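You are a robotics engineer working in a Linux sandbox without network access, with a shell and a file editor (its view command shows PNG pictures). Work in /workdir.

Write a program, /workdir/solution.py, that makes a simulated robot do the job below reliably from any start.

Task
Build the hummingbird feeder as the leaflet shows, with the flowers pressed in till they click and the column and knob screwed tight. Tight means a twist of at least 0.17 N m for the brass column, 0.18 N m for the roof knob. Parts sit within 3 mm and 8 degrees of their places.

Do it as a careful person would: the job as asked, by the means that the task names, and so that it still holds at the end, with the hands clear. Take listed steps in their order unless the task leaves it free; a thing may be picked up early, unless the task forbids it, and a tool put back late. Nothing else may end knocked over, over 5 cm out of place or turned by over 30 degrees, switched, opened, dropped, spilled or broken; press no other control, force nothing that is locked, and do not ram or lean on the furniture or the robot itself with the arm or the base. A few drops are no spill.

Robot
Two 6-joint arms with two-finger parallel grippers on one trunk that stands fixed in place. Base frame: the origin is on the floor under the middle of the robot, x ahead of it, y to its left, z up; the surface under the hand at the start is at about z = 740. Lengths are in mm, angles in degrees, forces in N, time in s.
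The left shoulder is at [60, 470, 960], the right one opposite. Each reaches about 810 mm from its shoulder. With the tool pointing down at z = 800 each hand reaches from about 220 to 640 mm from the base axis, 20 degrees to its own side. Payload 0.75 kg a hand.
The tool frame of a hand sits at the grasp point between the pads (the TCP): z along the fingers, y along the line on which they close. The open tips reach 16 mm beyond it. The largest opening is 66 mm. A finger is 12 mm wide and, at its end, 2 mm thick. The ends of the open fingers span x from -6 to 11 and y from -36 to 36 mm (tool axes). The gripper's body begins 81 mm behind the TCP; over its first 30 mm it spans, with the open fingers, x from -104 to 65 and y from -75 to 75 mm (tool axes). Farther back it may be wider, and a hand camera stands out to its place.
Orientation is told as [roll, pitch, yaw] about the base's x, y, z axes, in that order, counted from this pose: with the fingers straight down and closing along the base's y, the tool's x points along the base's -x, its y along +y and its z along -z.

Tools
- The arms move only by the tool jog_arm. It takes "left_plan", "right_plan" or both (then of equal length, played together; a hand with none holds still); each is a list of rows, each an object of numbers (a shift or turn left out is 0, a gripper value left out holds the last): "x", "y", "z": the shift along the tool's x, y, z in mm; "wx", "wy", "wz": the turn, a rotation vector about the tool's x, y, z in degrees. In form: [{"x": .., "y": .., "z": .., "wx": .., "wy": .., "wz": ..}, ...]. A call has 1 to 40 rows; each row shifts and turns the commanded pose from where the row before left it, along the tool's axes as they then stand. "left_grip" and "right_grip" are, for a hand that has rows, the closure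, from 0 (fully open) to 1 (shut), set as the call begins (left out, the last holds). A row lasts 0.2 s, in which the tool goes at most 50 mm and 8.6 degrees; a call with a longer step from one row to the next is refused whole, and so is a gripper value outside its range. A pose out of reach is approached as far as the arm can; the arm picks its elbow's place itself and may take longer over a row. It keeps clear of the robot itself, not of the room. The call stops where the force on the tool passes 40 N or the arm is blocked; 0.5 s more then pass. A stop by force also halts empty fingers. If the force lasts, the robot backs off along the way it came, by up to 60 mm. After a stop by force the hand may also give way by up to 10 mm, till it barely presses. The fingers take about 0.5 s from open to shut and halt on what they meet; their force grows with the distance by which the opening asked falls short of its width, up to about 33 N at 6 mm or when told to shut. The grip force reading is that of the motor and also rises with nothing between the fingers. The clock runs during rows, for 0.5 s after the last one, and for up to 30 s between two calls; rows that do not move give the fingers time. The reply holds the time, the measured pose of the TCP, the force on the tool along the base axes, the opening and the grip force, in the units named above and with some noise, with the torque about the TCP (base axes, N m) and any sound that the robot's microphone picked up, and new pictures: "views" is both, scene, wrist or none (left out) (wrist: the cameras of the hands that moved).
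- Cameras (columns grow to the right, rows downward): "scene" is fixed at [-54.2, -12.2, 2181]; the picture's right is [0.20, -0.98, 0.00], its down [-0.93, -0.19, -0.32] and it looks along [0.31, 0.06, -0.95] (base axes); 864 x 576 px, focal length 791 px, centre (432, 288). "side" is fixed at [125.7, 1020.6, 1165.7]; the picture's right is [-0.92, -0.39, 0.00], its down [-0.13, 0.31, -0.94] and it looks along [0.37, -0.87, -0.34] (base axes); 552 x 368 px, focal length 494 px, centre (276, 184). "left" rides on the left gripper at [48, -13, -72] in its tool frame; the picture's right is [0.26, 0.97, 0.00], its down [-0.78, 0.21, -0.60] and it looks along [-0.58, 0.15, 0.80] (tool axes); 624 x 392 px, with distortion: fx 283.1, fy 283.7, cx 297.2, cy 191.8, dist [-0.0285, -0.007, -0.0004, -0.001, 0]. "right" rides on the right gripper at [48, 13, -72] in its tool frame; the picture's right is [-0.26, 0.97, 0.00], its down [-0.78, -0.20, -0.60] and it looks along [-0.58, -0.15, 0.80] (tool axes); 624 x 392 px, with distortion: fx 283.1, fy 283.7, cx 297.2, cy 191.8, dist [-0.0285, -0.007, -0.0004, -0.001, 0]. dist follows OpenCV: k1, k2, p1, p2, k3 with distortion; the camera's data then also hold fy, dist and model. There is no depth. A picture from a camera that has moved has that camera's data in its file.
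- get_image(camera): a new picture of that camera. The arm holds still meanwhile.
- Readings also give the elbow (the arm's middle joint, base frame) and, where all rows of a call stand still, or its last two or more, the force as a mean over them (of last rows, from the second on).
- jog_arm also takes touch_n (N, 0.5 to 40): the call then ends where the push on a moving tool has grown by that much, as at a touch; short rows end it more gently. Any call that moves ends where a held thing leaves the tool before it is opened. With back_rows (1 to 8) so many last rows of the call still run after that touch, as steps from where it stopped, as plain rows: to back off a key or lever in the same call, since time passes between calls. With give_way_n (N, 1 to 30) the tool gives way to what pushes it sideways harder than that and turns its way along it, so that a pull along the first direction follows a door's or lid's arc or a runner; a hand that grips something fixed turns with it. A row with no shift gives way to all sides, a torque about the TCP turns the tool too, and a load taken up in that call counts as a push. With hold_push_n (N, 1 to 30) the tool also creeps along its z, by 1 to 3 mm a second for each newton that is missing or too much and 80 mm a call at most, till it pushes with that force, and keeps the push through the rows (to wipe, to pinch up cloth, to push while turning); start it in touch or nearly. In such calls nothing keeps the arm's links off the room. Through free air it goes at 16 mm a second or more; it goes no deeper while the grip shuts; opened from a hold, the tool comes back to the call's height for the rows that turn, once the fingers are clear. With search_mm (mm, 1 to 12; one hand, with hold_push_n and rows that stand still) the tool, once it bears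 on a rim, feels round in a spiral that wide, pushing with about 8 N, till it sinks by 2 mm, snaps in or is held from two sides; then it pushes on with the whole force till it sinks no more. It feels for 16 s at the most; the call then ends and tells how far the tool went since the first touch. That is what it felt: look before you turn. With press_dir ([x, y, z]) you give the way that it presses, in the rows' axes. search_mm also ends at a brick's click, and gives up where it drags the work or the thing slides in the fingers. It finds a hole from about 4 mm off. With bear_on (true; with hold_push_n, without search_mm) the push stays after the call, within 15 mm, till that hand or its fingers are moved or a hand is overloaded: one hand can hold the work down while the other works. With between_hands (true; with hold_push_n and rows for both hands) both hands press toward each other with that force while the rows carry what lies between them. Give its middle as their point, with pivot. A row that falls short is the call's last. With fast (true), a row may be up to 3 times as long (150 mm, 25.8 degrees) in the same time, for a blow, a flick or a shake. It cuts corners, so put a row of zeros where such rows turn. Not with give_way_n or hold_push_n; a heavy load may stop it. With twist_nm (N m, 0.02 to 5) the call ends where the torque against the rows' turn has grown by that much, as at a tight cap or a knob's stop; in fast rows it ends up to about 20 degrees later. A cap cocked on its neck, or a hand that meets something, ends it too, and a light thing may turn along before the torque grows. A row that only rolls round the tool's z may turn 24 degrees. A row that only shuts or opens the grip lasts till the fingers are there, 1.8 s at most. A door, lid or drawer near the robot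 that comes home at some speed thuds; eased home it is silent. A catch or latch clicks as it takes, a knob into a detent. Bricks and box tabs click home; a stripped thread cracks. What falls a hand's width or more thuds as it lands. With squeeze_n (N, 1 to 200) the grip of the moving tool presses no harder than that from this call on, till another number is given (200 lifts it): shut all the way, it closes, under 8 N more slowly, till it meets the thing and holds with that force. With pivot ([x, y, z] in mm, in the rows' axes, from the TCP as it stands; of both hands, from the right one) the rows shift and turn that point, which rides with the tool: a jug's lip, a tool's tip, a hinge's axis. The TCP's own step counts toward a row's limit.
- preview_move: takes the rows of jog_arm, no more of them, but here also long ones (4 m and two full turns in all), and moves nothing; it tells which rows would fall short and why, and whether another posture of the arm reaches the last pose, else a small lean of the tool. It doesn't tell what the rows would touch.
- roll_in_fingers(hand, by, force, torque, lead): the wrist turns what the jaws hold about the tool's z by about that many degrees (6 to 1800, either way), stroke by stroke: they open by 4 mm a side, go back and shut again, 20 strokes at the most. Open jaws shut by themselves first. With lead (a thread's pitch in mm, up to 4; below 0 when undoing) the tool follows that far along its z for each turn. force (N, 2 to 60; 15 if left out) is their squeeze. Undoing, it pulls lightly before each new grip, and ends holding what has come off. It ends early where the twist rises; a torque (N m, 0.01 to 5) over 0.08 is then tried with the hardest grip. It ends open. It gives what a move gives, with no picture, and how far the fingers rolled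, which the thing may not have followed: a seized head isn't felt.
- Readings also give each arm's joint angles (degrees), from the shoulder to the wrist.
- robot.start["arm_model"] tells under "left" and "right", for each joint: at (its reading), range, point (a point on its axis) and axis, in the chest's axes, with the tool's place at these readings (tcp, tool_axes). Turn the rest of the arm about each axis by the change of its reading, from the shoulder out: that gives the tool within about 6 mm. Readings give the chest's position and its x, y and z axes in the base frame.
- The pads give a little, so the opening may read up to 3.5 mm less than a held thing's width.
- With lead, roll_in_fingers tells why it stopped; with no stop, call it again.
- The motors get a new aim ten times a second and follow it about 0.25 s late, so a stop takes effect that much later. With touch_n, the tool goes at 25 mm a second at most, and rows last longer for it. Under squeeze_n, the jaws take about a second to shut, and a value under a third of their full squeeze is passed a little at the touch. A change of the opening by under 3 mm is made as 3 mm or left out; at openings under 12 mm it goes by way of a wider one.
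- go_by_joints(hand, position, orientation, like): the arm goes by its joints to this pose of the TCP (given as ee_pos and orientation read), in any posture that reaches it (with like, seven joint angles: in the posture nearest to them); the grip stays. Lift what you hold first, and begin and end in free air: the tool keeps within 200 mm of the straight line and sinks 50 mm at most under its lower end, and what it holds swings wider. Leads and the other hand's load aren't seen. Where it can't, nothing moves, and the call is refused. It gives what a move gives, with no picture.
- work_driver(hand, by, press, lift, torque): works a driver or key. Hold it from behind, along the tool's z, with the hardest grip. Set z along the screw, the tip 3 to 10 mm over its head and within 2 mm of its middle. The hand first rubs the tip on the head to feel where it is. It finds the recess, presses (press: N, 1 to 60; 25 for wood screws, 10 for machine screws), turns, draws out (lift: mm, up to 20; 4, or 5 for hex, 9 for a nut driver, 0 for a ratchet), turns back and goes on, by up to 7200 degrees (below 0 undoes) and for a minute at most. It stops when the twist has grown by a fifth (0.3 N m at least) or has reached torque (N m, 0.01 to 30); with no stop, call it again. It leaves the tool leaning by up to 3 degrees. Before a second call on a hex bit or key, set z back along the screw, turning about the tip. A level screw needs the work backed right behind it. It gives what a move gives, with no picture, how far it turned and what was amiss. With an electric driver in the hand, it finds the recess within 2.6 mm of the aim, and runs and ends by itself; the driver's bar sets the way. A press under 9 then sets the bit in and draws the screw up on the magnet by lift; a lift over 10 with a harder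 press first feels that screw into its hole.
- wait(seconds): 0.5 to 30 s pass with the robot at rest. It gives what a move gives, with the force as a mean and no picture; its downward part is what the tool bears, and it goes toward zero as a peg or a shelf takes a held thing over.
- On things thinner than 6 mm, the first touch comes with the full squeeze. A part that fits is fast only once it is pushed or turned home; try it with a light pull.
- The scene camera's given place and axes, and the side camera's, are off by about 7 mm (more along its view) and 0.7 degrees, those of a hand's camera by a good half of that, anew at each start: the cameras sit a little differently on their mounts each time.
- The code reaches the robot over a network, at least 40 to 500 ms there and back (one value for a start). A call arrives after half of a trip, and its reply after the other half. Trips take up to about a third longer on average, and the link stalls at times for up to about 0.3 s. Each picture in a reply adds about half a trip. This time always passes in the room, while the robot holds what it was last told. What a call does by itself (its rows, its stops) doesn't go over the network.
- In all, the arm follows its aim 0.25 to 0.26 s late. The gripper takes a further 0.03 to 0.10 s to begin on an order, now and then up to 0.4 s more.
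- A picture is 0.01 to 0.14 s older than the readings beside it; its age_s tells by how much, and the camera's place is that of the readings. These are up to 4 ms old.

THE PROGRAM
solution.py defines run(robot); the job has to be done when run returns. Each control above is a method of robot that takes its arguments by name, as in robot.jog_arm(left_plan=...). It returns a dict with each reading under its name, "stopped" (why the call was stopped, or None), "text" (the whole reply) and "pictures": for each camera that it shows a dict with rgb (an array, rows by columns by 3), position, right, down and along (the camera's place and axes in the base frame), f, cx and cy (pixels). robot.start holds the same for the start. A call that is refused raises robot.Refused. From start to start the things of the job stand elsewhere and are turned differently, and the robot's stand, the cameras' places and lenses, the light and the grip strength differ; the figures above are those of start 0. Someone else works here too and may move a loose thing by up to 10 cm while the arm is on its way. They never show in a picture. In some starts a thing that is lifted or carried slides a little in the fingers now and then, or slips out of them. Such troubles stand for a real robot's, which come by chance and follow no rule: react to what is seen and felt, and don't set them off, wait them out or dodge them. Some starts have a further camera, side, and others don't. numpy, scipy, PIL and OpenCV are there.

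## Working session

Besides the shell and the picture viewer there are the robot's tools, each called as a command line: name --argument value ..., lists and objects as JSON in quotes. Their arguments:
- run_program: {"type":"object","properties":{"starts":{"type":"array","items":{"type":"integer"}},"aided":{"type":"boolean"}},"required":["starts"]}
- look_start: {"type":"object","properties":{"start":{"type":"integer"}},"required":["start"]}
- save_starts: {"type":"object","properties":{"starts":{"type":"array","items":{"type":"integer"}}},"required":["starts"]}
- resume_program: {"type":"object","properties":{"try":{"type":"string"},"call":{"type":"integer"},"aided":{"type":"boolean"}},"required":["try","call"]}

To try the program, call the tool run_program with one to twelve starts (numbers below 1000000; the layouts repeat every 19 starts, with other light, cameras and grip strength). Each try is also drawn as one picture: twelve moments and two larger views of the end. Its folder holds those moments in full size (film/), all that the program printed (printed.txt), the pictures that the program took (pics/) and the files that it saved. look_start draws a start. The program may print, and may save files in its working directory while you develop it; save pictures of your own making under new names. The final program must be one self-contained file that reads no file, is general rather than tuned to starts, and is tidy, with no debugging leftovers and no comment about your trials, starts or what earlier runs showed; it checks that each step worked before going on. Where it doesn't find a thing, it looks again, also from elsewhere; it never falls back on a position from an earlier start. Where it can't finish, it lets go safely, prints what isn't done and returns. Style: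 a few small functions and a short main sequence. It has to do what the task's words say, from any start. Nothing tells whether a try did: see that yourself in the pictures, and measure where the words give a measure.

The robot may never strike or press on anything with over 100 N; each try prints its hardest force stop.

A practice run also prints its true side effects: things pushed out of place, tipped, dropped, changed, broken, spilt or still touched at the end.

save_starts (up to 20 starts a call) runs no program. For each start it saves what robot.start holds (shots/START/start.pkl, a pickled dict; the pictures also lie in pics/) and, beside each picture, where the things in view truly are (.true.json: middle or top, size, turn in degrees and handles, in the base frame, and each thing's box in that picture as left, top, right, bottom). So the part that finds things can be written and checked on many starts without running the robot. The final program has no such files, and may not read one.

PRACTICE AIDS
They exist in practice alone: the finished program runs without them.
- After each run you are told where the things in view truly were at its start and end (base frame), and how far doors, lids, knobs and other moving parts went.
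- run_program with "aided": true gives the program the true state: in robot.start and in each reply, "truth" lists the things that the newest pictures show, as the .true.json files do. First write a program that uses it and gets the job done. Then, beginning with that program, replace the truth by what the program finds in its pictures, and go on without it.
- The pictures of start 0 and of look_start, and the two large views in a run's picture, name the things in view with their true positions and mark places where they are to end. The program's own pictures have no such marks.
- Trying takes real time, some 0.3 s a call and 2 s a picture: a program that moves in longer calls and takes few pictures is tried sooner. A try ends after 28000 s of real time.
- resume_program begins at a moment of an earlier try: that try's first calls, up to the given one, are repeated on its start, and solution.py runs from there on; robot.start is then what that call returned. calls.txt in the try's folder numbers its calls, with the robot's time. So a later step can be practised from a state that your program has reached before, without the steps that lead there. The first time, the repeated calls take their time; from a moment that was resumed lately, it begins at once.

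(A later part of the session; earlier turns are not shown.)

```bash
cd /workdir; ls; wc -l src/*; cat src/a_geometry.py src/c_arm.py
```

```text
__pycache__
arm.py
core.py
dev.py
devkit.py
dump.py
exp.py
fn.sh
geo.py
gfit.py
lg.sh
lib0.py
mont.py
old
pics
plot.py
runs
shots
solution.py
src
start0
sw.py
t1.py
t2.py
t3.py
t4.py
t5.py
v
      0 src/__pycache__
    191 src/a_geometry.py
    261 src/b_vision.py
    182 src/c_arm.py
     73 src/d_parts.py
    163 src/d_search.py
    191 src/e_paths.py
    179 src/f_job.py
    176 src/g_steps.py
    176 src/h_build.py
   1592 total
"""Builds the hummingbird feeder with two arms. Lengths are in mm, angles in degrees, poses are 4 x 4 matrices."""
import copy
import functools
import itertools
import operator

import cv2
import numpy as np
from numpy.linalg import inv, norm
from scipy.ndimage import maximum_filter
from scipy.sparse import coo_matrix
from scipy.sparse.csgraph import connected_components
from scipy.spatial import ConvexHull, cKDTree
from scipy.spatial.transform import Rotation

TABLE = 740.0
UP = np.array([0, 0, 1.0])
HERE = np.eye(4)
DOWN = np.diag([-1.0, 1, -1, 1])
first = operator.itemgetter(0)


class Trouble(Exception):
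    """A step did not work."""


# ---------------------------------------------------------------- poses

def pose(shift=(0, 0, 0), turn=(0, 0, 0)):
    """The pose made of a shift and a rotation vector or matrix."""
    T = np.eye(4)
    T[:3, :3] = Rotation.from_rotvec(turn, degrees=True).as_matrix() if np.ndim(turn) == 1 else turn
    T[:3, 3] = shift
    return T


def spin(axis, angle):
    """The turn about the x, y or z axis."""
    i, j = {'x': (1, 2), 'y': (2, 0), 'z': (0, 1)}[axis]
    T = np.eye(4)
    T[i, i] = T[j, j] = np.cos(np.radians(angle))
    T[j, i] = np.sin(np.radians(angle))
    T[i, j] = -T[j, i]
    return T


def lift(height):
    return pose(UP * height)


def twist(T):
    """The shift and the rotation vector of a pose, as six numbers."""
    return np.r_[T[:3, 3], Rotation.from_matrix(T[:3, :3]).as_rotvec(degrees=True)]


def untwist(x):
    return pose(x[:3], x[3:])


def apply(T, points):
    return np.asarray(points) @ T[:3, :3].T + T[:3, 3]


def unit(v):
    return v / (norm(v, axis=-1, keepdims=True) + 1e-12)


def wrap(angle, period=360):
    return (angle + period / 2) % period - period / 2


def bearing(v):
    return np.degrees(np.arctan2(v[1], v[0]))


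def lean(T):
    """The angle between a pose's z axis and the vertical."""
    return np.degrees(np.arccos(np.clip(T[2, 2], -1, 1)))


def between(A, B, step=10.0):
    """Poses along the straight way from A to B."""
    x = twist(inv(A) @ B)
    n = int(max(norm(x[:3]) / step, norm(x[3:]) / 4)) + 1
    return [A @ untwist(x * k / n) for k in range(1, n + 1)]


# ---------------------------------------------------------------- shapes

def ring(radius, z, n, at=(0, 0)):
    a = (np.arange(n) + .5) * 2 * np.pi / n
    return np.c_[at[0] + radius * np.cos(a), at[1] + radius * np.sin(a), np.full(n, float(z))]


def line(a, b, n):
    """Points of a straight edge, each with its direction."""
    return np.c_[a + np.outer((np.arange(n) + .5) / n, b - a), np.tile(unit(b - a), (n, 1))]


class Lump:
    """A convex body, perhaps with a hole, that hides what lies behind it."""

    def __init__(self, corners, hole=None):
        planes = ConvexHull(corners).equations
        self.planes = planes[np.unique(planes.round(4), axis=0, return_index=True)[1]]
        self.hole = hole
        self.fixed = np.zeros((0, 6))

    def edges(self, eye):
        return self.fixed

    def span(self, points, rays, grow):
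        """How far along each ray it enters and leaves the body."""
        room = grow - (points @ self.planes[:, :3].T + self.planes[:, 3])
        rate = rays @ self.planes[:, :3].T
        t = room / np.where(np.abs(rate) < 1e-9, 1e-9, rate)
        return np.where(rate <= -1e-9, t, -1e9).max(1), np.where(rate > -1e-9, t, 1e9).min(1)


class Solid(Lump):
    """An upright cone or prism. `show` names the edges to look for: bottom rim, top rim, walls."""

    def __init__(self, r0, z0, r1, z1, show='btw', sides=0, at=(0, 0), hole=None):
        self.ends, self.at, self.contour = ((r0, z0), (r1, z1)), np.array(at, float), 'w' in show and not sides
        corner = 1 / np.cos(np.pi / sides) if sides else 1
        low, high = (ring(r * corner, z, sides or 24, at) for r, z in self.ends)
        super().__init__(np.r_[low, high], hole)
        edges = [self.fixed] + ([hole.fixed] if hole else [])
        for rim, corners, (r, z) in zip('bt', (low, high), self.ends):
            if rim in show and sides:
                edges += [line(a, b, 2 + int(norm(a - b) / 6)) for a, b in zip(corners, np.roll(corners, 1, 0))]
            elif rim in show:
                n = 10 + int(r * .7)
                edges.append(np.c_[ring(r, z, n, at), np.cross(UP, ring(1, 0, n))])
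        if 'w' in show and sides:
            edges += [line(a, b, 2 + int(norm(a - b) / 7)) for a, b in zip(low, high)]
        self.fixed = np.concatenate(edges)
        profile = [(r0, z0), (r1, z1)] + [(0, z1)] * ('t' in show and not hole)
        self.skin = np.concatenate([ring(r, z, 3 + int(r * .9), at) for a, b in zip(profile, profile[1:])
                                    for r, z in np.linspace(a, b, 2 + int(norm(np.subtract(a, b)) / 9))])
        self.core = ring((r0 + r1) / 4 + (hole.ends[0][0] / 2 if hole else 0), (z0 + z1) / 2, 2 + int(r0 / 3), at)

    def edges(self, eye):
        (r0, z0), (r1, z1) = self.ends
        away = eye[:2] - self.at
        cos = (r0 + (r1 - r0) * (eye[2] - z0) / (z1 - z0)) / (norm(away) + 1e-9)
        if not self.contour or abs(cos) >= 1:
            return self.fixed
        sides = [np.array([np.cos(a), np.sin(a)]) for a in np.radians(bearing(away)) + np.arccos(cos) * np.array([-1, 1])]
        return np.concatenate([self.fixed] + [line(np.r_[self.at + r0 * u, z0], np.r_[self.at + r1 * u, z1], 6) for u in sides])


class Placed:
    """A solid at a pose within a larger shape."""

    def __init__(self, solid, T):
        self.solid, self.pose, self.back = solid, T, inv(T)
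        self.hole = solid.hole and Placed(solid.hole, T)
        self.skin, self.core = apply(T, solid.skin), apply(T, solid.core)

    def edges(self, eye):
        edges = self.solid.edges(apply(self.back, eye))
        return np.c_[apply(self.pose, edges[:, :3]), edges[:, 3:] @ self.back[:3, :3]]

    def span(self, points, rays, grow):
        return self.solid.span(apply(self.back, points), rays @ self.pose[:3, :3], grow)


def hidden(solids, points, eye, grow=-.2):
    """Which points the solids hide from the eye."""
    far = norm(eye - points, axis=1)
    rays = (eye - points) / far[:, None]
    out = np.zeros(len(points), bool)
    for solid in solids:
        enter, leave = solid.span(points, rays, grow)
        enter, leave = np.maximum(enter, .3), np.minimum(leave, far)
        hit = enter < leave
        if solid.hole:
            first, last = solid.hole.span(points, rays, .3 - min(grow, 0))
            hit &= (enter < first) | (leave > last)
        out |= hit
    return out


FINGER = [[(8, 0, 16), (8, 2, 16), (-1, 0, 16), (-1, 2, 16), (19.5, 5.5, -40), (19.5, 26.5, -40), (-29, 7.6, -62), (-29, 30, -62)],
          [(x, y, z) for x, z in ((20, -40), (27, -44), (31, -51), (31, -58), (22, -80), (-20, -80), (-20, -60)) for y in (6.5, 36)]]
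FINGER_EDGES = [((8.46, 2.74, 14), (16.35, 19.67, -25), 14), ((7.5, 0, 15.8), (0, -.1, 15.4), 4), ((-2.54, .17, 12), (-23.08, 5.91, -45), 14)]


def both_fingers(points, width):
    return [(np.array(points) + [0, width / 2, 0]) * [1, side, 1] for side in (-1, 1)]
from b_vision import *  # BUILD


# ---------------------------------------------------------------- moving an arm

FINE = np.array([.04, .06, .06, .15, .1, .3])  # joint errors too small to chase
STIFFNESS = np.array([2.3, 4.8, 5.5, 1.8, 2.8, .5])  # of the joints, in N m a degree
OPEN = 66.0
PAD = pose([3.5, 0, 8])  # the middle of the gripping pads, in the tool's frame


def box(xs, ys, zs):
    axes = [np.linspace(low, high, 2 + int((high - low) / 22)) for low, high in (xs, ys, zs)]
    return np.array(list(itertools.product(*axes)))


BODY = np.concatenate([box((-30, 34), (-75, 75), (-130, -81)), box((-104, -30), (-25, 25), (-160, -100)),
                       box((34, 68), (-22, 22), (-100, -70)), box((-30, 30), (-35, 35), (-230, -130))])
FINGER_POINTS = np.concatenate([line(np.array(FINGER[0][k], float), np.array(FINGER[0][k + 4], float), 8)[:, :3] for k in range(4)]
                               + [line(np.array([3.5, 2, 16]), np.array([-5, 28, -50]), 8)[:, :3], *FINGER])


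class Arm:
    """One arm: where it truly is, and commands that allow for its joints' friction."""

    def __init__(self, robot, side):
        self.robot, self.side, self.other = robot, side, None
        self.shoulder = np.array([60, 470 if side == 'left' else -470, 960.])
        self.errors = np.zeros(15)  # of the six joints, the camera's mount and the shoulder's place
        self.q = self.aim = np.array([0, 0, 90, 0, 90, 0.])
        self.slack = np.zeros(6)
        self.read(robot.start)
        self.forget_aim()
        self.stated_mount = inv(forward(self.shoulder, self.q)) @ camera_pose(robot.start['pictures'][side])
        self.load = self.hold = None  # the part in the hand and its pose in the tool's frame
        self.clicks = 0

    def tool(self, q=None):
        return forward(self.shoulder + self.errors[12:], (self.q if q is None else q) + self.errors[:6])

    def mount(self):
        return self.stated_mount @ untwist(self.errors[6:12])

    def solve(self, T, near=None):
        return backward(self.shoulder + self.errors[12:], T, self.q if near is None else near) - self.errors[:6]

    def reach_left(self, T):
        return STRETCH - norm(T[:3, 3] - HAND * T[:3, 2] - self.shoulder - self.errors[12:])

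    def friction(self, q):
        """How far each joint trails its command."""
        return np.array([.2, max(.4, .003 * (norm(forward(0 * UP, q)[:2, 3]) - 120)), .3, .2, .25, .25])

    def read(self, reply):
        turn = Rotation.from_euler('xyz', reply[self.side + '_orientation'], degrees=True).as_matrix()
        rough = np.delete(reply[self.side + '_joint angles'], 2) * np.where([1, 0, 0, 1, 0, 1], -np.sign(self.shoulder[1]), 1)
        q = backward(self.shoulder, pose(reply[self.side + '_ee_pos'], turn) @ DOWN, rough)
        self.slack, self.q = np.clip(self.slack - (q - self.q), -self.friction(q), self.friction(q)), q
        self.width, self.reply = reply[self.side + '_width'], reply

    def call(self, control, **options):
        try:
            reply = getattr(self.robot, control)(**options)
        except self.robot.Refused as refusal:
            self.forget_aim()
            raise Trouble(f'the robot refused: {refusal}')
        if self.side + '_ee_pos' in reply:
            self.read(reply)
            self.other.read(reply)
        self.robot.note(self, reply)  # DEV
        self.clicks += 'snap' in reply['text'] or 'click' in reply['text']
        return reply

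    def forget_aim(self):
        """To be called when the robot has set the command to where the hand is."""
        self.aim, self.slack = self.q, np.zeros(6)

    def rows_to(self, aim):
        """The rows that take the command to these joint angles."""
        A, B = forward(self.shoulder, self.aim), forward(self.shoulder, aim)
        x = twist(inv(A) @ B)
        n = 1 + int(max(norm(x[:3]) / 45, norm(x[3:]) / 8))
        stops = [untwist(x * k / n) for k in range(n + 1)]
        self.aim, self.slack = aim, self.slack + aim - self.aim
        return [dict(zip(('x', 'y', 'z', 'wx', 'wy', 'wz'), twist(inv(C) @ D).tolist())) for C, D in zip(stops, stops[1:])]

    def rows(self, goals, gain=1.0):
        """The rows that take the joints through these angles, each command leading its goal by the friction."""
        rows, last, lead, sag = [], self.q, self.slack, self.aim - self.q - self.slack
        for goal in goals:
            way = goal - last
            needed = .8 * self.friction(goal) * np.tanh(way / FINE)
            lead = np.where((np.abs(way) > FINE) & (lead * np.sign(way) > np.abs(needed)), lead, needed)
            rows += self.rows_to(last + gain * way + sag + lead)
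            last = goal
        return rows

    def push(self, shift=(0, 0, 0), turn=(0, 0, 0), step=10.0, **options):
        """Shifts and turns the command in the base's axes, however the hand follows."""
        A = self.tool(self.aim)
        B = pose(A[:3, 3] + shift, turn) @ pose(turn=A[:3, :3])
        return self.jog([row for T in between(A, B, step) for row in self.rows_to(self.solve(T, self.aim))], **options)

    def yielding(self, force):
        """By how much the joints' command has to lead for the tip to exert a force."""
        travel = np.array([self.tip(self.tool(self.q + np.degrees(e) / 1000)) for e in np.eye(6)]) - self.tip(self.tool())
        return travel @ force / STIFFNESS

    def steer(self, aim):
        """Eases the command over to these joint angles."""
        self.jog([row for step in np.linspace(self.aim, aim, 4)[1:] for row in self.rows_to(step)])

    def press(self, force):
        """Presses straight down by so many newtons more."""
        self.steer(self.aim + self.yielding(-force * UP))

    def roll(self, angle, **options):
        """Turns the last joint alone, clockwise as the hand sees it."""
        n = 1 + int(abs(angle) / (12 if options else 22))
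        self.aim = self.aim + np.eye(6)[5] * angle
        self.jog([{'wz': float(angle / n)}] * n, **options)

    def twist(self):
        """The torque that resists such a turn."""
        return -forward(self.shoulder, self.q)[:3, 2] @ self.reply[self.side + '_moment']

    def jog(self, rows, opening=None, **options):
        """Plays rows."""
        if opening is not None:
            options[self.side + '_grip'] = float(np.clip(1 - opening / OPEN, 0, 1))
        for k in range(0, len(rows), 40):
            reply = self.call('jog_arm', **{self.side + '_plan': rows[k:k + 40]}, **options)
            if reply['stopped'] or 'short' in reply['text'] or 'hold_push_n' in options:
                self.robot.remarks(reply) and print('  jog:', self.side, self.robot.remarks(reply)[:260])  # DEV
                self.forget_aim()
            if reply['stopped'] and not {'twist_nm', 'touch_n'} & set(options):
                raise Trouble(f"the {self.side} hand was stopped: {reply['stopped']}")

    def move(self, T, step=30.0, **options):
        """Goes straight to a pose of the tool."""
        goals = [self.q]
        for P in between(self.tool(), T, step):
            goals.append(self.solve(P, goals[-1]))
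        return self.jog(self.rows(goals[1:]), **options)

    def tip(self, T):
        """Where the load's origin, or else the middle of the pads, is with the tool at T."""
        return (T @ (self.hold if self.load else PAD))[:3, 3]

    def miss(self, T):
        """The shift of the tip and the turn, in the base's axes, by which the tool is off a pose."""
        now = self.tool()
        return np.r_[self.tip(now) - self.tip(T), twist(now @ inv(T))[3:]]

    def settle(self, T, across=.8, height=2.0, tries=6):
        """Corrects until the tip is this near to its place, or until something is in the way; returns the miss."""
        start = self.tool(self.aim)[:3, 3] - self.tool()[:3, 3]
        for _ in range(tries):
            miss = self.miss(T)
            near = norm(miss[:2]) < across and abs(miss[2]) < height and norm(miss[3:]) < across + .3
            if near or norm(self.tool(self.aim)[:3, 3] - self.tool()[:3, 3] - start) > 22 and norm(miss[:3]) > 2:
                break
            self.jog(self.rows([self.solve(T)], gain=.75))
        return self.miss(T)[:3]

    def grip(self, opening, squeeze=200):
        self.jog([{}], opening=opening, squeeze_n=squeeze)

    def look(self):
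        view = View(self, self.call('get_image', camera=self.side)['pictures'][self.side])
        view.others = [([Lump(c) for piece in FINGER for c in both_fingers(piece, self.other.width)] + [Lump(BODY)], self.other.tool())]
        return view

    def points(self, q, fingers=True):
        """Points all over the forearm and the hand, with its fingers and its load, in the base frame."""
        T = self.tool(q)
        elbow = self.shoulder + apply(spin('z', q[0]) @ spin('y', q[1]), ELBOW)
        points = [apply(T, BODY), line(elbow, apply(T, -HAND * UP), 8)[:, :3] - 25 * UP]
        if fingers:
            points += [apply(T, np.concatenate(both_fingers(FINGER_POINTS, self.width)))]
            points += [apply(T @ self.hold, self.load.kind.skin)] if self.load else []
        return np.concatenate(points)wc: src/__pycache__: Is a directory
```

```bash
cd /workdir; cat src/e_paths.py src/f_job.py
```

```text
from d_search import *  # BUILD


# ---------------------------------------------------------------- finding a way

USUAL = np.array([0, 0, 90, 0, 60, 0])
CRUISE = 800.0  # the loose parts are lower than this


def heading(arm, point, tilt=0.0, swing=0.0, roll=0.0):
    """The tool at a point: tilted from straight down to point away from the shoulder, swung sideways, rolled about itself."""
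    point = np.array(point, float)
    return pose(point) @ spin('z', bearing(point - arm.shoulder) + swing) @ spin('y', -tilt) @ DOWN @ spin('z', roll + swing)


def facing(arm, point, distance, *angles):
    """The pose from which the hand's camera sees a point well."""
    return heading(arm, point, *angles) @ pose([.3 * distance, 0, -distance])


def strain(arm, T):
    """How awkward a pose is for an arm: 0 if it is easy, infinite if it is out of reach."""
    spare = arm.reach_left(T)
    if spare < 7 or T[2, 2] > -.3:
        return np.inf
    q = arm.solve(T, USUAL)
    if (q < LOWEST).any() or (q > HIGHEST).any() or abs(q[4]) < 10:
        return np.inf
    return max(0, 45 - spare) ** 2 / 60 + max(0, 25 - abs(q[4])) + max(0, abs(q[5]) - 60) / 10 + max(0, abs(q[3]) - 45) / 10


class Room:
    """What a moving hand has to keep away from."""

    def __init__(self, job, arm, but=None):
        self.arm, self.wall, self.floor, self.failed = arm, job.wall, job.floor, job.failed
        self.things = cKDTree(np.concatenate([job.clutter] + [part.points() for part in job.loose + job.built if part not in (arm.load, arm.other.load, but)]))
        self.partner = cKDTree(arm.other.points(arm.other.q))

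    def gap(self, points):
        return min(60, self.things.query(points, distance_upper_bound=60)[0].min())

    def wall_gap(self, points):
        """The room left to the leaflets, which lean back, and to the robot's stand."""
        x, z = points[:, 0], points[:, 2]
        return min((self.wall + .25 * (z - TABLE) - x).min(), np.maximum(x - 200, z - 880).min())

    def gaps(self, points):
        """The room left to the things, the other arm, the floor of this move and the walls."""
        return np.array([self.gap(points), min(90, self.partner.query(points, distance_upper_bound=90)[0].min()) - 25,
                         points[:, 2].min() - self.floor, self.wall_gap(points)])

    def hardship(self, T, width, above):
        """How awkward and how cramped it is for the hand to come down to a pose, and whether that has failed before."""
        cost = strain(self.arm, T)
        if cost == np.inf:
            return cost
        fingers, body = apply(T, np.concatenate(both_fingers(FINGER_POINTS, width))), self.arm.points(self.arm.solve(T, USUAL), fingers=False)
        near = [min(self.gap(points), points[:, 2].min() - TABLE + spare) for points, spare in ((fingers, 9), (body, 5))]
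        return (max(cost, strain(self.arm, lift(above) @ T)) + 1.5 * max(0, 11 - near[0]) ** 2 + .2 * max(0, 26 - near[1]) ** 2
                + .2 * max(0, 10 - self.wall_gap(body)) ** 2 + 25 * sum(norm((T - F) * [70, 70, 70, 1]) < 25 for F in self.failed))

    def raised(self, T, height, pull):
        """A pose at this height over T, drawn toward the shoulder as far as the reach demands and by `pull` more."""
        T = lift(max(0, height - T[2, 3])) @ T
        wrist = T[:3, 3] - HAND * T[:3, 2] - self.arm.shoulder
        excess = norm(wrist[:2]) - np.sqrt((STRETCH - 15) ** 2 - wrist[2] ** 2)
        return pose(-unit(wrist * [1, 1, 0]) * (max(0, excess) + pull)) @ T

    def way(self, goal):
        """Joint angles that lead from where the arm is to a pose."""
        arm, start, found = self.arm, self.arm.tool(), []
        if arm.reach_left(goal) < 0 or goal[2, 2] > -.2:
            raise Trouble(f'the {arm.side} hand does not reach that far')
        end = arm.solve(goal, USUAL)
        enough = np.minimum(25, np.minimum(self.gaps(arm.points(arm.q)), self.gaps(arm.points(end))) - 2)
        for pulls, height in itertools.product(((0, 0), (0, 80), (80, 0), (90, 90), (180, 180)), (0, 880, 940, 1000, 1060, 1120)):
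            over = [self.raised(T, height, pull) for T, pull in zip((start, goal), pulls)]
            stops = [arm.q, arm.solve(over[0]), arm.solve(over[1], end), end]
            path = [q for a, b in zip(stops, stops[1:]) for q in np.linspace(a, b, 2 + int(np.abs((b - a) * [1, 1, 1, .5, .5, .4]).max() / 3))[1:]]
            found.append(((self.gaps(np.concatenate([arm.points(q) for q in path])) - enough).min(), path))
            if found[-1][0] >= 0:
                break
        spare, path = max(found, key=first)
        if spare < -10:
            raise Trouble(f'no free way for the {arm.side} hand')
        return path


# ---------------------------------------------------------------- choosing grasps and places

TILTS = np.arange(-180, 180, 5)
RELAY = 40  # the cost of putting a part down to grip it anew


def turned(T, sides):
    return [T @ spin('z', angle) for angle in np.arange(0, 360, 360 / (sides or 24))]


def facets(kind, T):
    """A part's frame, turned about its axis in all the ways in which the fingers can close along y."""
    if 25 < lean(T) < 160:
        return turned(T @ spin('z', bearing(T[2, :2])), 2)
    return turned(T @ spin('z', 30 * (kind.sides == 6)), kind.sides)


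def lane(job, sites):
    """The foot's way from where it is to each of these sites."""
    now = job.foot.pose[:2, 3]
    return now + np.linspace(0, 1, 15)[:, None, None] * (sites - now)


def leeway(job, kind, spots, sites):
    """How much farther than needed a part at these spots is from the feeder at these sites, and from its way there."""
    to_site, to_lane = norm(spots - sites, axis=1), norm(spots - lane(job, sites), axis=2)
    size = max(kind.radius, kind.height / 2)
    needed = {MOAT: 105, SPACER: 110, PERCH: 146}.get(kind, 130 if kind.radius < 20 else kind.radius + 86)
    return np.minimum(to_site - needed, to_lane.min(0) + 1 - np.minimum(size + 72, np.maximum(to_lane[0], size + 60)))


def building_site(job):
    """Where the feeder is best built: both hands reach it, one of them from straight above, and little is in the way."""
    sites = np.array([job.foot.pose[:2, 3], *itertools.product(np.arange(job.edge + 65, job.wall - 75, 5), range(-200, 201, 5))])
    far = np.array([norm(sites - arm.shoulder[:2], axis=1) for arm in job.arms])
    room = cKDTree(job.clutter[:, :2]).query(lane(job, sites))[0]
    cost = (np.maximum(0, far.min(0) - 512) ** 2 / 8 + np.maximum(0, far.max(0) - 630) ** 2 / 100 + norm(sites - sites[0], axis=1) / 10
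            + 3 * np.maximum(0, np.minimum(72, room[0]) - room.min(0)) ** 2)
    for part in job.loose:
        spare = leeway(job, part.kind, part.middle()[:2], sites)
        cost += np.where(spare < 0, 20 if part.kind is FLOWER else 30, np.maximum(0, 15 - spare) / 2)
    print('  site', sites[0], '->', sites[cost.argmin()], far[:, cost.argmin()].round(), cost.min().round(), 'room', room[:, cost.argmin()].min().round())  # DEV
    return sites[cost.argmin()]


def free_places(job, part):
    """A few places on the table, well apart, where a part can be put down."""
    kind, size = part.kind, max(part.kind.radius, part.kind.height / 2)
    others = np.concatenate([job.clutter] + [other.points() for other in job.loose + job.built if other is not part])
    spots = np.array(list(itertools.product(np.arange(job.edge + size + 15, job.wall - size - 30, 10), range(-450, 451, 10))))
    room = np.minimum(cKDTree(others[:, :2]).query(spots)[0] - size, leeway(job, kind, spots, job.site[None]) + 5)
    merit, places = np.where(room > 12, np.minimum(room, 60) - norm(spots - job.site, axis=1) / 12, -np.inf), []
    while len(places) < 7 and merit.max() > -np.inf:
        places.append(pose([*spots[merit.argmax()], 0]))
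        merit[norm(spots - places[-1][:2, 3], axis=1) < 80] = -np.inf
    return places


def rests(job, part, tilts):
    """Ways to put a part down at these tilts, each given as the frames in which it can be gripped there."""
    kind = part.kind
    return [facets(kind, place @ kind.resting(tilt, yaw)) if tilt else turned(place @ kind.resting(0, 0), 12)
            for place in free_places(job, part) for tilt in tilts for yaw in (range(0, 360, 45) if tilt else [0])]


def plan(job, part, goals, above, preference=lambda tilts: abs(tilts) / 5):
    """The arm and the grasp to take a part with, the pose to bring it to, and whether that is one of the goals.

    If no grasp serves well both where the part lies and at a goal, it is first brought to a free place on the table.
    """
    kind, rooms = part.kind, [Room(job, arm, but=part) for arm in job.arms]

    def costs(frames, above):
        table = np.array([[[room.hardship(F @ part.grasp(tilt), part.width + 9, above) for F in frames] for tilt in TILTS] for room in rooms])
        return table.min(2), np.array(frames)[table.argmin(2)]

    (here, frames), (there, ends) = costs(facets(kind, part.pose), 40), costs(goals, above)
    there += preference(TILTS)
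    routes = [(here + there, ends)]
    if (here + there).min() > here.min() + there.min() + RELAY and part in job.loose:
        stops = [costs(rest, 35) for rest in rests(job, part, {0, kind.lying * (lean(part.pose) > 25)})]
        onward = [(cost + there).min() for cost, stop in stops]
        onward = [min([last] + [(cost + other).min() + RELAY + rest for (other, _), rest in zip(stops, onward)]) for (cost, _), last in zip(stops, onward)]
        routes += [(here + cost + RELAY + rest, stop) for (cost, stop), rest in zip(stops, onward)]
    total, goals = min(routes, key=lambda route: route[0].min())
    best = np.unravel_index(total.argmin(), total.shape)
    if total[best] > 400:
        raise Trouble(f'no way to grasp the {kind.name}')
    arm, turn = job.arms[best[0]], inv(part.pose) @ frames[best]
    G = turn @ part.grasp(TILTS[best[1]])
    print('  plan', kind.name, arm.side, 'tilt', TILTS[best[1]], 'final' if goals is ends else 'RELAY', goals[best][:3, 3].round(), 'cost %.0f here %.0f' % (total[best], here[best]))  # DEV
    return arm, G, goals[best] @ inv(turn), goals is ends


def vantage(job, arm, point, distance, tilts, side):
    """A pose from which this arm looks at a point, swung about so far to one side, with the hand clear of everything."""
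    room, options = Room(job, arm), []
    for tilt, swing, back in itertools.product(tilts, range(-60, 61, 15), (0, 40, 90, 160, 250)):
        T = facing(arm, point, distance + back, tilt, swing, -swing)
        if strain(arm, T) < np.inf:
            options.append((strain(arm, T) + (swing - side) ** 2 / 80 + back / 3 + 2 * max(0, 30 - room.gaps(arm.points(arm.solve(T, USUAL))).min()), T))
    return min(options, key=first, default=(0, None))[1]
from e_paths import *  # BUILD


# ---------------------------------------------------------------- knowing where things are

SURVEY = [((400, -30), 20, 0, 0), ((490, 70), 27, 28, 55), ((340, 110), 20, -90, -60), ((400, 200), 18, 75, 100), ((520, 260), 27, -22, -30),
          ((350, 330), -10, 0, -100), ((450, 400), 24, -65, 40), ((500, 500), 21, 45, -45), ((360, 500), -8, 0, 10)]


class Job:
    """The arms, and what is known of the table: the parts, loose or built into the feeder, and what else stands there."""

    def __init__(self, robot):
        self.robot = robot
        self.arms = left, right = Arm(robot, 'left'), Arm(robot, 'right')
        left.other, right.other = right, left
        self.loose, self.built, self.clutter = [], [], np.zeros((1, 3))
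        self.foot = self.site = self.busy = None  # busy is the part that was last reached for
        self.edge, self.wall, self.floor = 300.0, 590.0, 915.0
        self.slot = []  # where the busy part is to go: poses along its post or hole, in the foot's frame
        self.failed = []  # poses of the tool from which a step went wrong

    def travel(self, arm, T, **options):
        arm.jog(arm.rows(Room(self, arm).way(T)), **options)
        if norm(arm.miss(T)[:3]) > 40:
            raise Trouble(f'the {arm.side} hand did not get there')

    def park(self, arm):
        T = heading(arm, (330, .9 * arm.shoulder[1], 1020))
        if norm(arm.miss(T)) > 40:
            self.travel(arm, T)

    def look_at(self, arm, point, distance, tilts, side=0):
        """A view of a point from this arm, in a list that is empty if it can't get there."""
        T = vantage(self, arm, point, distance, tilts, side)
        if T is None:
            return []
        self.travel(arm, T)
        return [arm.look()]

    def watch(self, arm, point):
        """Views of a point from two sides."""
        return [view for side in (-45, 45) for view in self.look_at(arm, point, 120, [45, 55], side)]

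    def survey(self, offset=0):
        """Views of the whole table."""
        views = []
        for arm in self.arms:
            self.park(arm.other)
            side = np.sign(arm.shoulder[1])
            for (x, y), tilt, swing, roll in SURVEY:
                self.travel(arm, facing(arm, (x - offset, side * (y + offset), TABLE), 270, tilt, side * swing, side * roll))
                views.append(arm.look())
        return views

    def take_stock(self, views):
        """Finds all the parts, and sets the heights so that they stand on the table."""
        parts = search(KINDS, views)
        if len(parts) < len(KINDS):
            return False
        sag = np.median([part.pose[2, 3] for part in parts if part.kind.radius > 30]) - TABLE
        for arm in self.arms:
            arm.errors[14] -= sag
        for view in views:
            view.locate()
        for part in parts:
            part.pose = lift(-sag) @ part.pose
        self.foot, self.built, self.loose = parts[0], parts[:1], parts[1:]
        self.clutter, self.floor, self.site = clutter(views, parts), CRUISE, self.foot.pose[:2, 3]
        self.edge = min(part.middle()[0] for part in parts) - 20
        self.wall = max(part.points()[:, 0].max() for part in parts) + 20
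        return True

    def next_part(self, kind):
        """The loose part of this kind that is nearest to the feeder."""
        return min((part for part in self.loose if part.kind is kind), key=lambda part: norm(part.middle() - self.foot.middle()))

    def line_up(self, shift=HERE):
        """Sets the feeder's parts upright on one axis, each at its level; gives them as one shape."""
        x, y = (shift @ self.foot.pose)[:2, 3]
        for part in self.built:
            part.pose = pose([x, y, TABLE + part.level], bearing((shift @ part.pose)[:, 0]) * UP)
        return [Placed(solid, part.pose) for part in self.built for solid in part.kind.solids]

    def track(self, views, play=1.0):
        """Corrects the poses of the feeder's parts and of the load, as the hand of the first view sees them; gives their scores."""
        arm = views[0].arm
        load = [(arm.load.kind.solids, arm.tool() @ arm.hold)] if arm.load else []
        self.line_up(slide(self.line_up(), HERE, views, 7, load)[1])
        axis = lift(self.built[-1].level) @ pose(self.foot.pose[:3, 3])

        def place(x):
            (slip, *shifts), own = x[:-4 * len(self.built)].reshape(-1, 6), x[-4 * len(self.built):].reshape(-1, 4)
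            whole, *others = (axis @ untwist(shift) @ inv(axis) for shift in shifts)
            poses = [whole @ part.pose @ pose(play[:3], spin('z', play[3])[:3, :3]) for part, play in zip(self.built, own)]
            poses += [views[0].tool @ PAD @ untwist(slip) @ inv(PAD) @ arm.hold for _ in load]
            return [poses] + [[other @ T for T in poses] for other in others]

        spread = [1, .4, 1, .5, 1.5, .5] + [3, 3, 1.2, .2, .2, 2] + [2, 2, 1.5, .25, .25, .25] * len(views[1:]) + [.25, .25, .3, 2.5] * len(self.built)
        spread[-2] = play
        x, scores = adjust([part.kind.solids for part in self.built] + [solids for solids, T in load], views, place, spread)
        print('  track', x[6:12], 'other', *[x[6 * k + 6:6 * k + 9] for k in range(1, len(views))], 'hold', x[:6] if load else '', 'top', x[-4:].round(1), scores)  # DEV
        if np.sort(scores[:len(self.built)])[-2:].mean() < .4:
            raise Trouble('the feeder is not where it was')
        poses = place(x)[0]
        for part, T in zip(self.built, poses):
            part.pose = T
        if load:
            arm.hold = inv(views[0].tool) @ poses[-1]
        return scores

    def track_turned(self, views):
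        """The same, after the topmost part has been turned."""
        self.line_up()
        top = self.built[-1]
        if top.kind.sides > 4:
            yaws = turned(top.pose, 4 * top.kind.sides)[:4]
            top.pose = max((fit(top.kind.solids, T, T, views[:1], [1.5, 1.5, 1.5, .2, .2, 6]) for T in yaws), key=first)[1]
        return self.track(views, play=2)

    def check_top(self, views):
        """Makes sure that the topmost part is at its level."""
        score, top = self.track_turned(views)[-1], self.built[-1]
        print('  top', round(score, 2), round(colour_match(top.kind, top.pose, views), 2), (top.pose[2, 3] - self.foot.pose[2, 3] - top.level).round(1))  # DEV
        if score < .3 or colour_match(top.kind, top.pose, views) < .12 or top.pose[2, 3] - self.foot.pose[2, 3] - top.level > 3:
            raise Trouble(f'the {top.kind.name} does not sit at its place')

    def add(self, part, level, views):
        """Counts a part as built in, if it is seen to be at its level."""
        self.built.append(part)
        part.level = level
        try:
            self.check_top(views)
        except Trouble:
            self.built.pop()
            raise
        self.loose.remove(part)

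    def engaged(self, T):
        """Whether the busy part, at this pose, is on its post or in its hole."""
        return any(norm((self.foot.pose @ place - T)[:3, 3]) < 4.5 for place in self.slot) and lean(T) < 15

    def views_round(self, point, distance, tilts):
        views = []
        for arm in self.arms:
            if norm((point - arm.shoulder)[:2]) < 760:
                self.park(arm.other)
                views += [view for tilt in tilts for view in self.look_at(arm, point, distance, [tilt, tilt + 10])]
        return views

    def find_feeder(self):
        """Looks for the feeder round where it was."""
        views, solids = self.views_round(self.foot.middle(), 230, [35]), self.line_up()
        near = [pose([x, y, 0]) for x, y in itertools.product(range(-120, 121, 24), repeat=2)]
        near = sorted(((score, shift @ T) for T in near for score, shift in [slide(solids, T, views, 15)]), key=first)[-3:]
        axis = self.foot.pose
        score, shift = max((fit(solids, T @ axis @ spin('z', yaw) @ inv(axis), T @ axis, views, [5, 5, .1, .1, .1, 8], sigmas=(5, 4, 3, 2, 1.5, 1, 1))
                            for score, T in near for yaw in range(-180, 180, 15) if abs(yaw) <= 45 or len(self.built) > 5), key=first)
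        print('  found feeder', (shift @ axis)[:3, 3], twist(shift)[5].round(), round(score, 2))  # DEV
        if score > .35:
            self.line_up(shift)
        self.track(views)

    def find(self, part):
        """Looks for a part round where it was last, then all over the table."""
        others, middle = [other for other in self.loose + self.built if other is not part], np.r_[part.middle()[:2], TABLE]
        for look in (lambda: self.views_round(middle, 210, [0, 25]), self.survey, lambda: self.survey(20)):
            views = look()
            self.shots = views  # DEV
            score, T = max((confirm(part.kind, self.foot.pose @ T, views) for T in self.slot), key=first, default=(0, None))
            print('  on the feeder?', round(score, 2))  # DEV
            if score > .4:
                part.pose = T
                return
            for found in search([part.kind], views, others):
                print('  found', part.kind.name, found.pose[:3, 3], round(lean(found.pose)), round(found.score, 2))  # DEV
                part.pose = found.pose
                return
        raise Trouble(f'the {part.kind.name} is nowhere to be seen')
```

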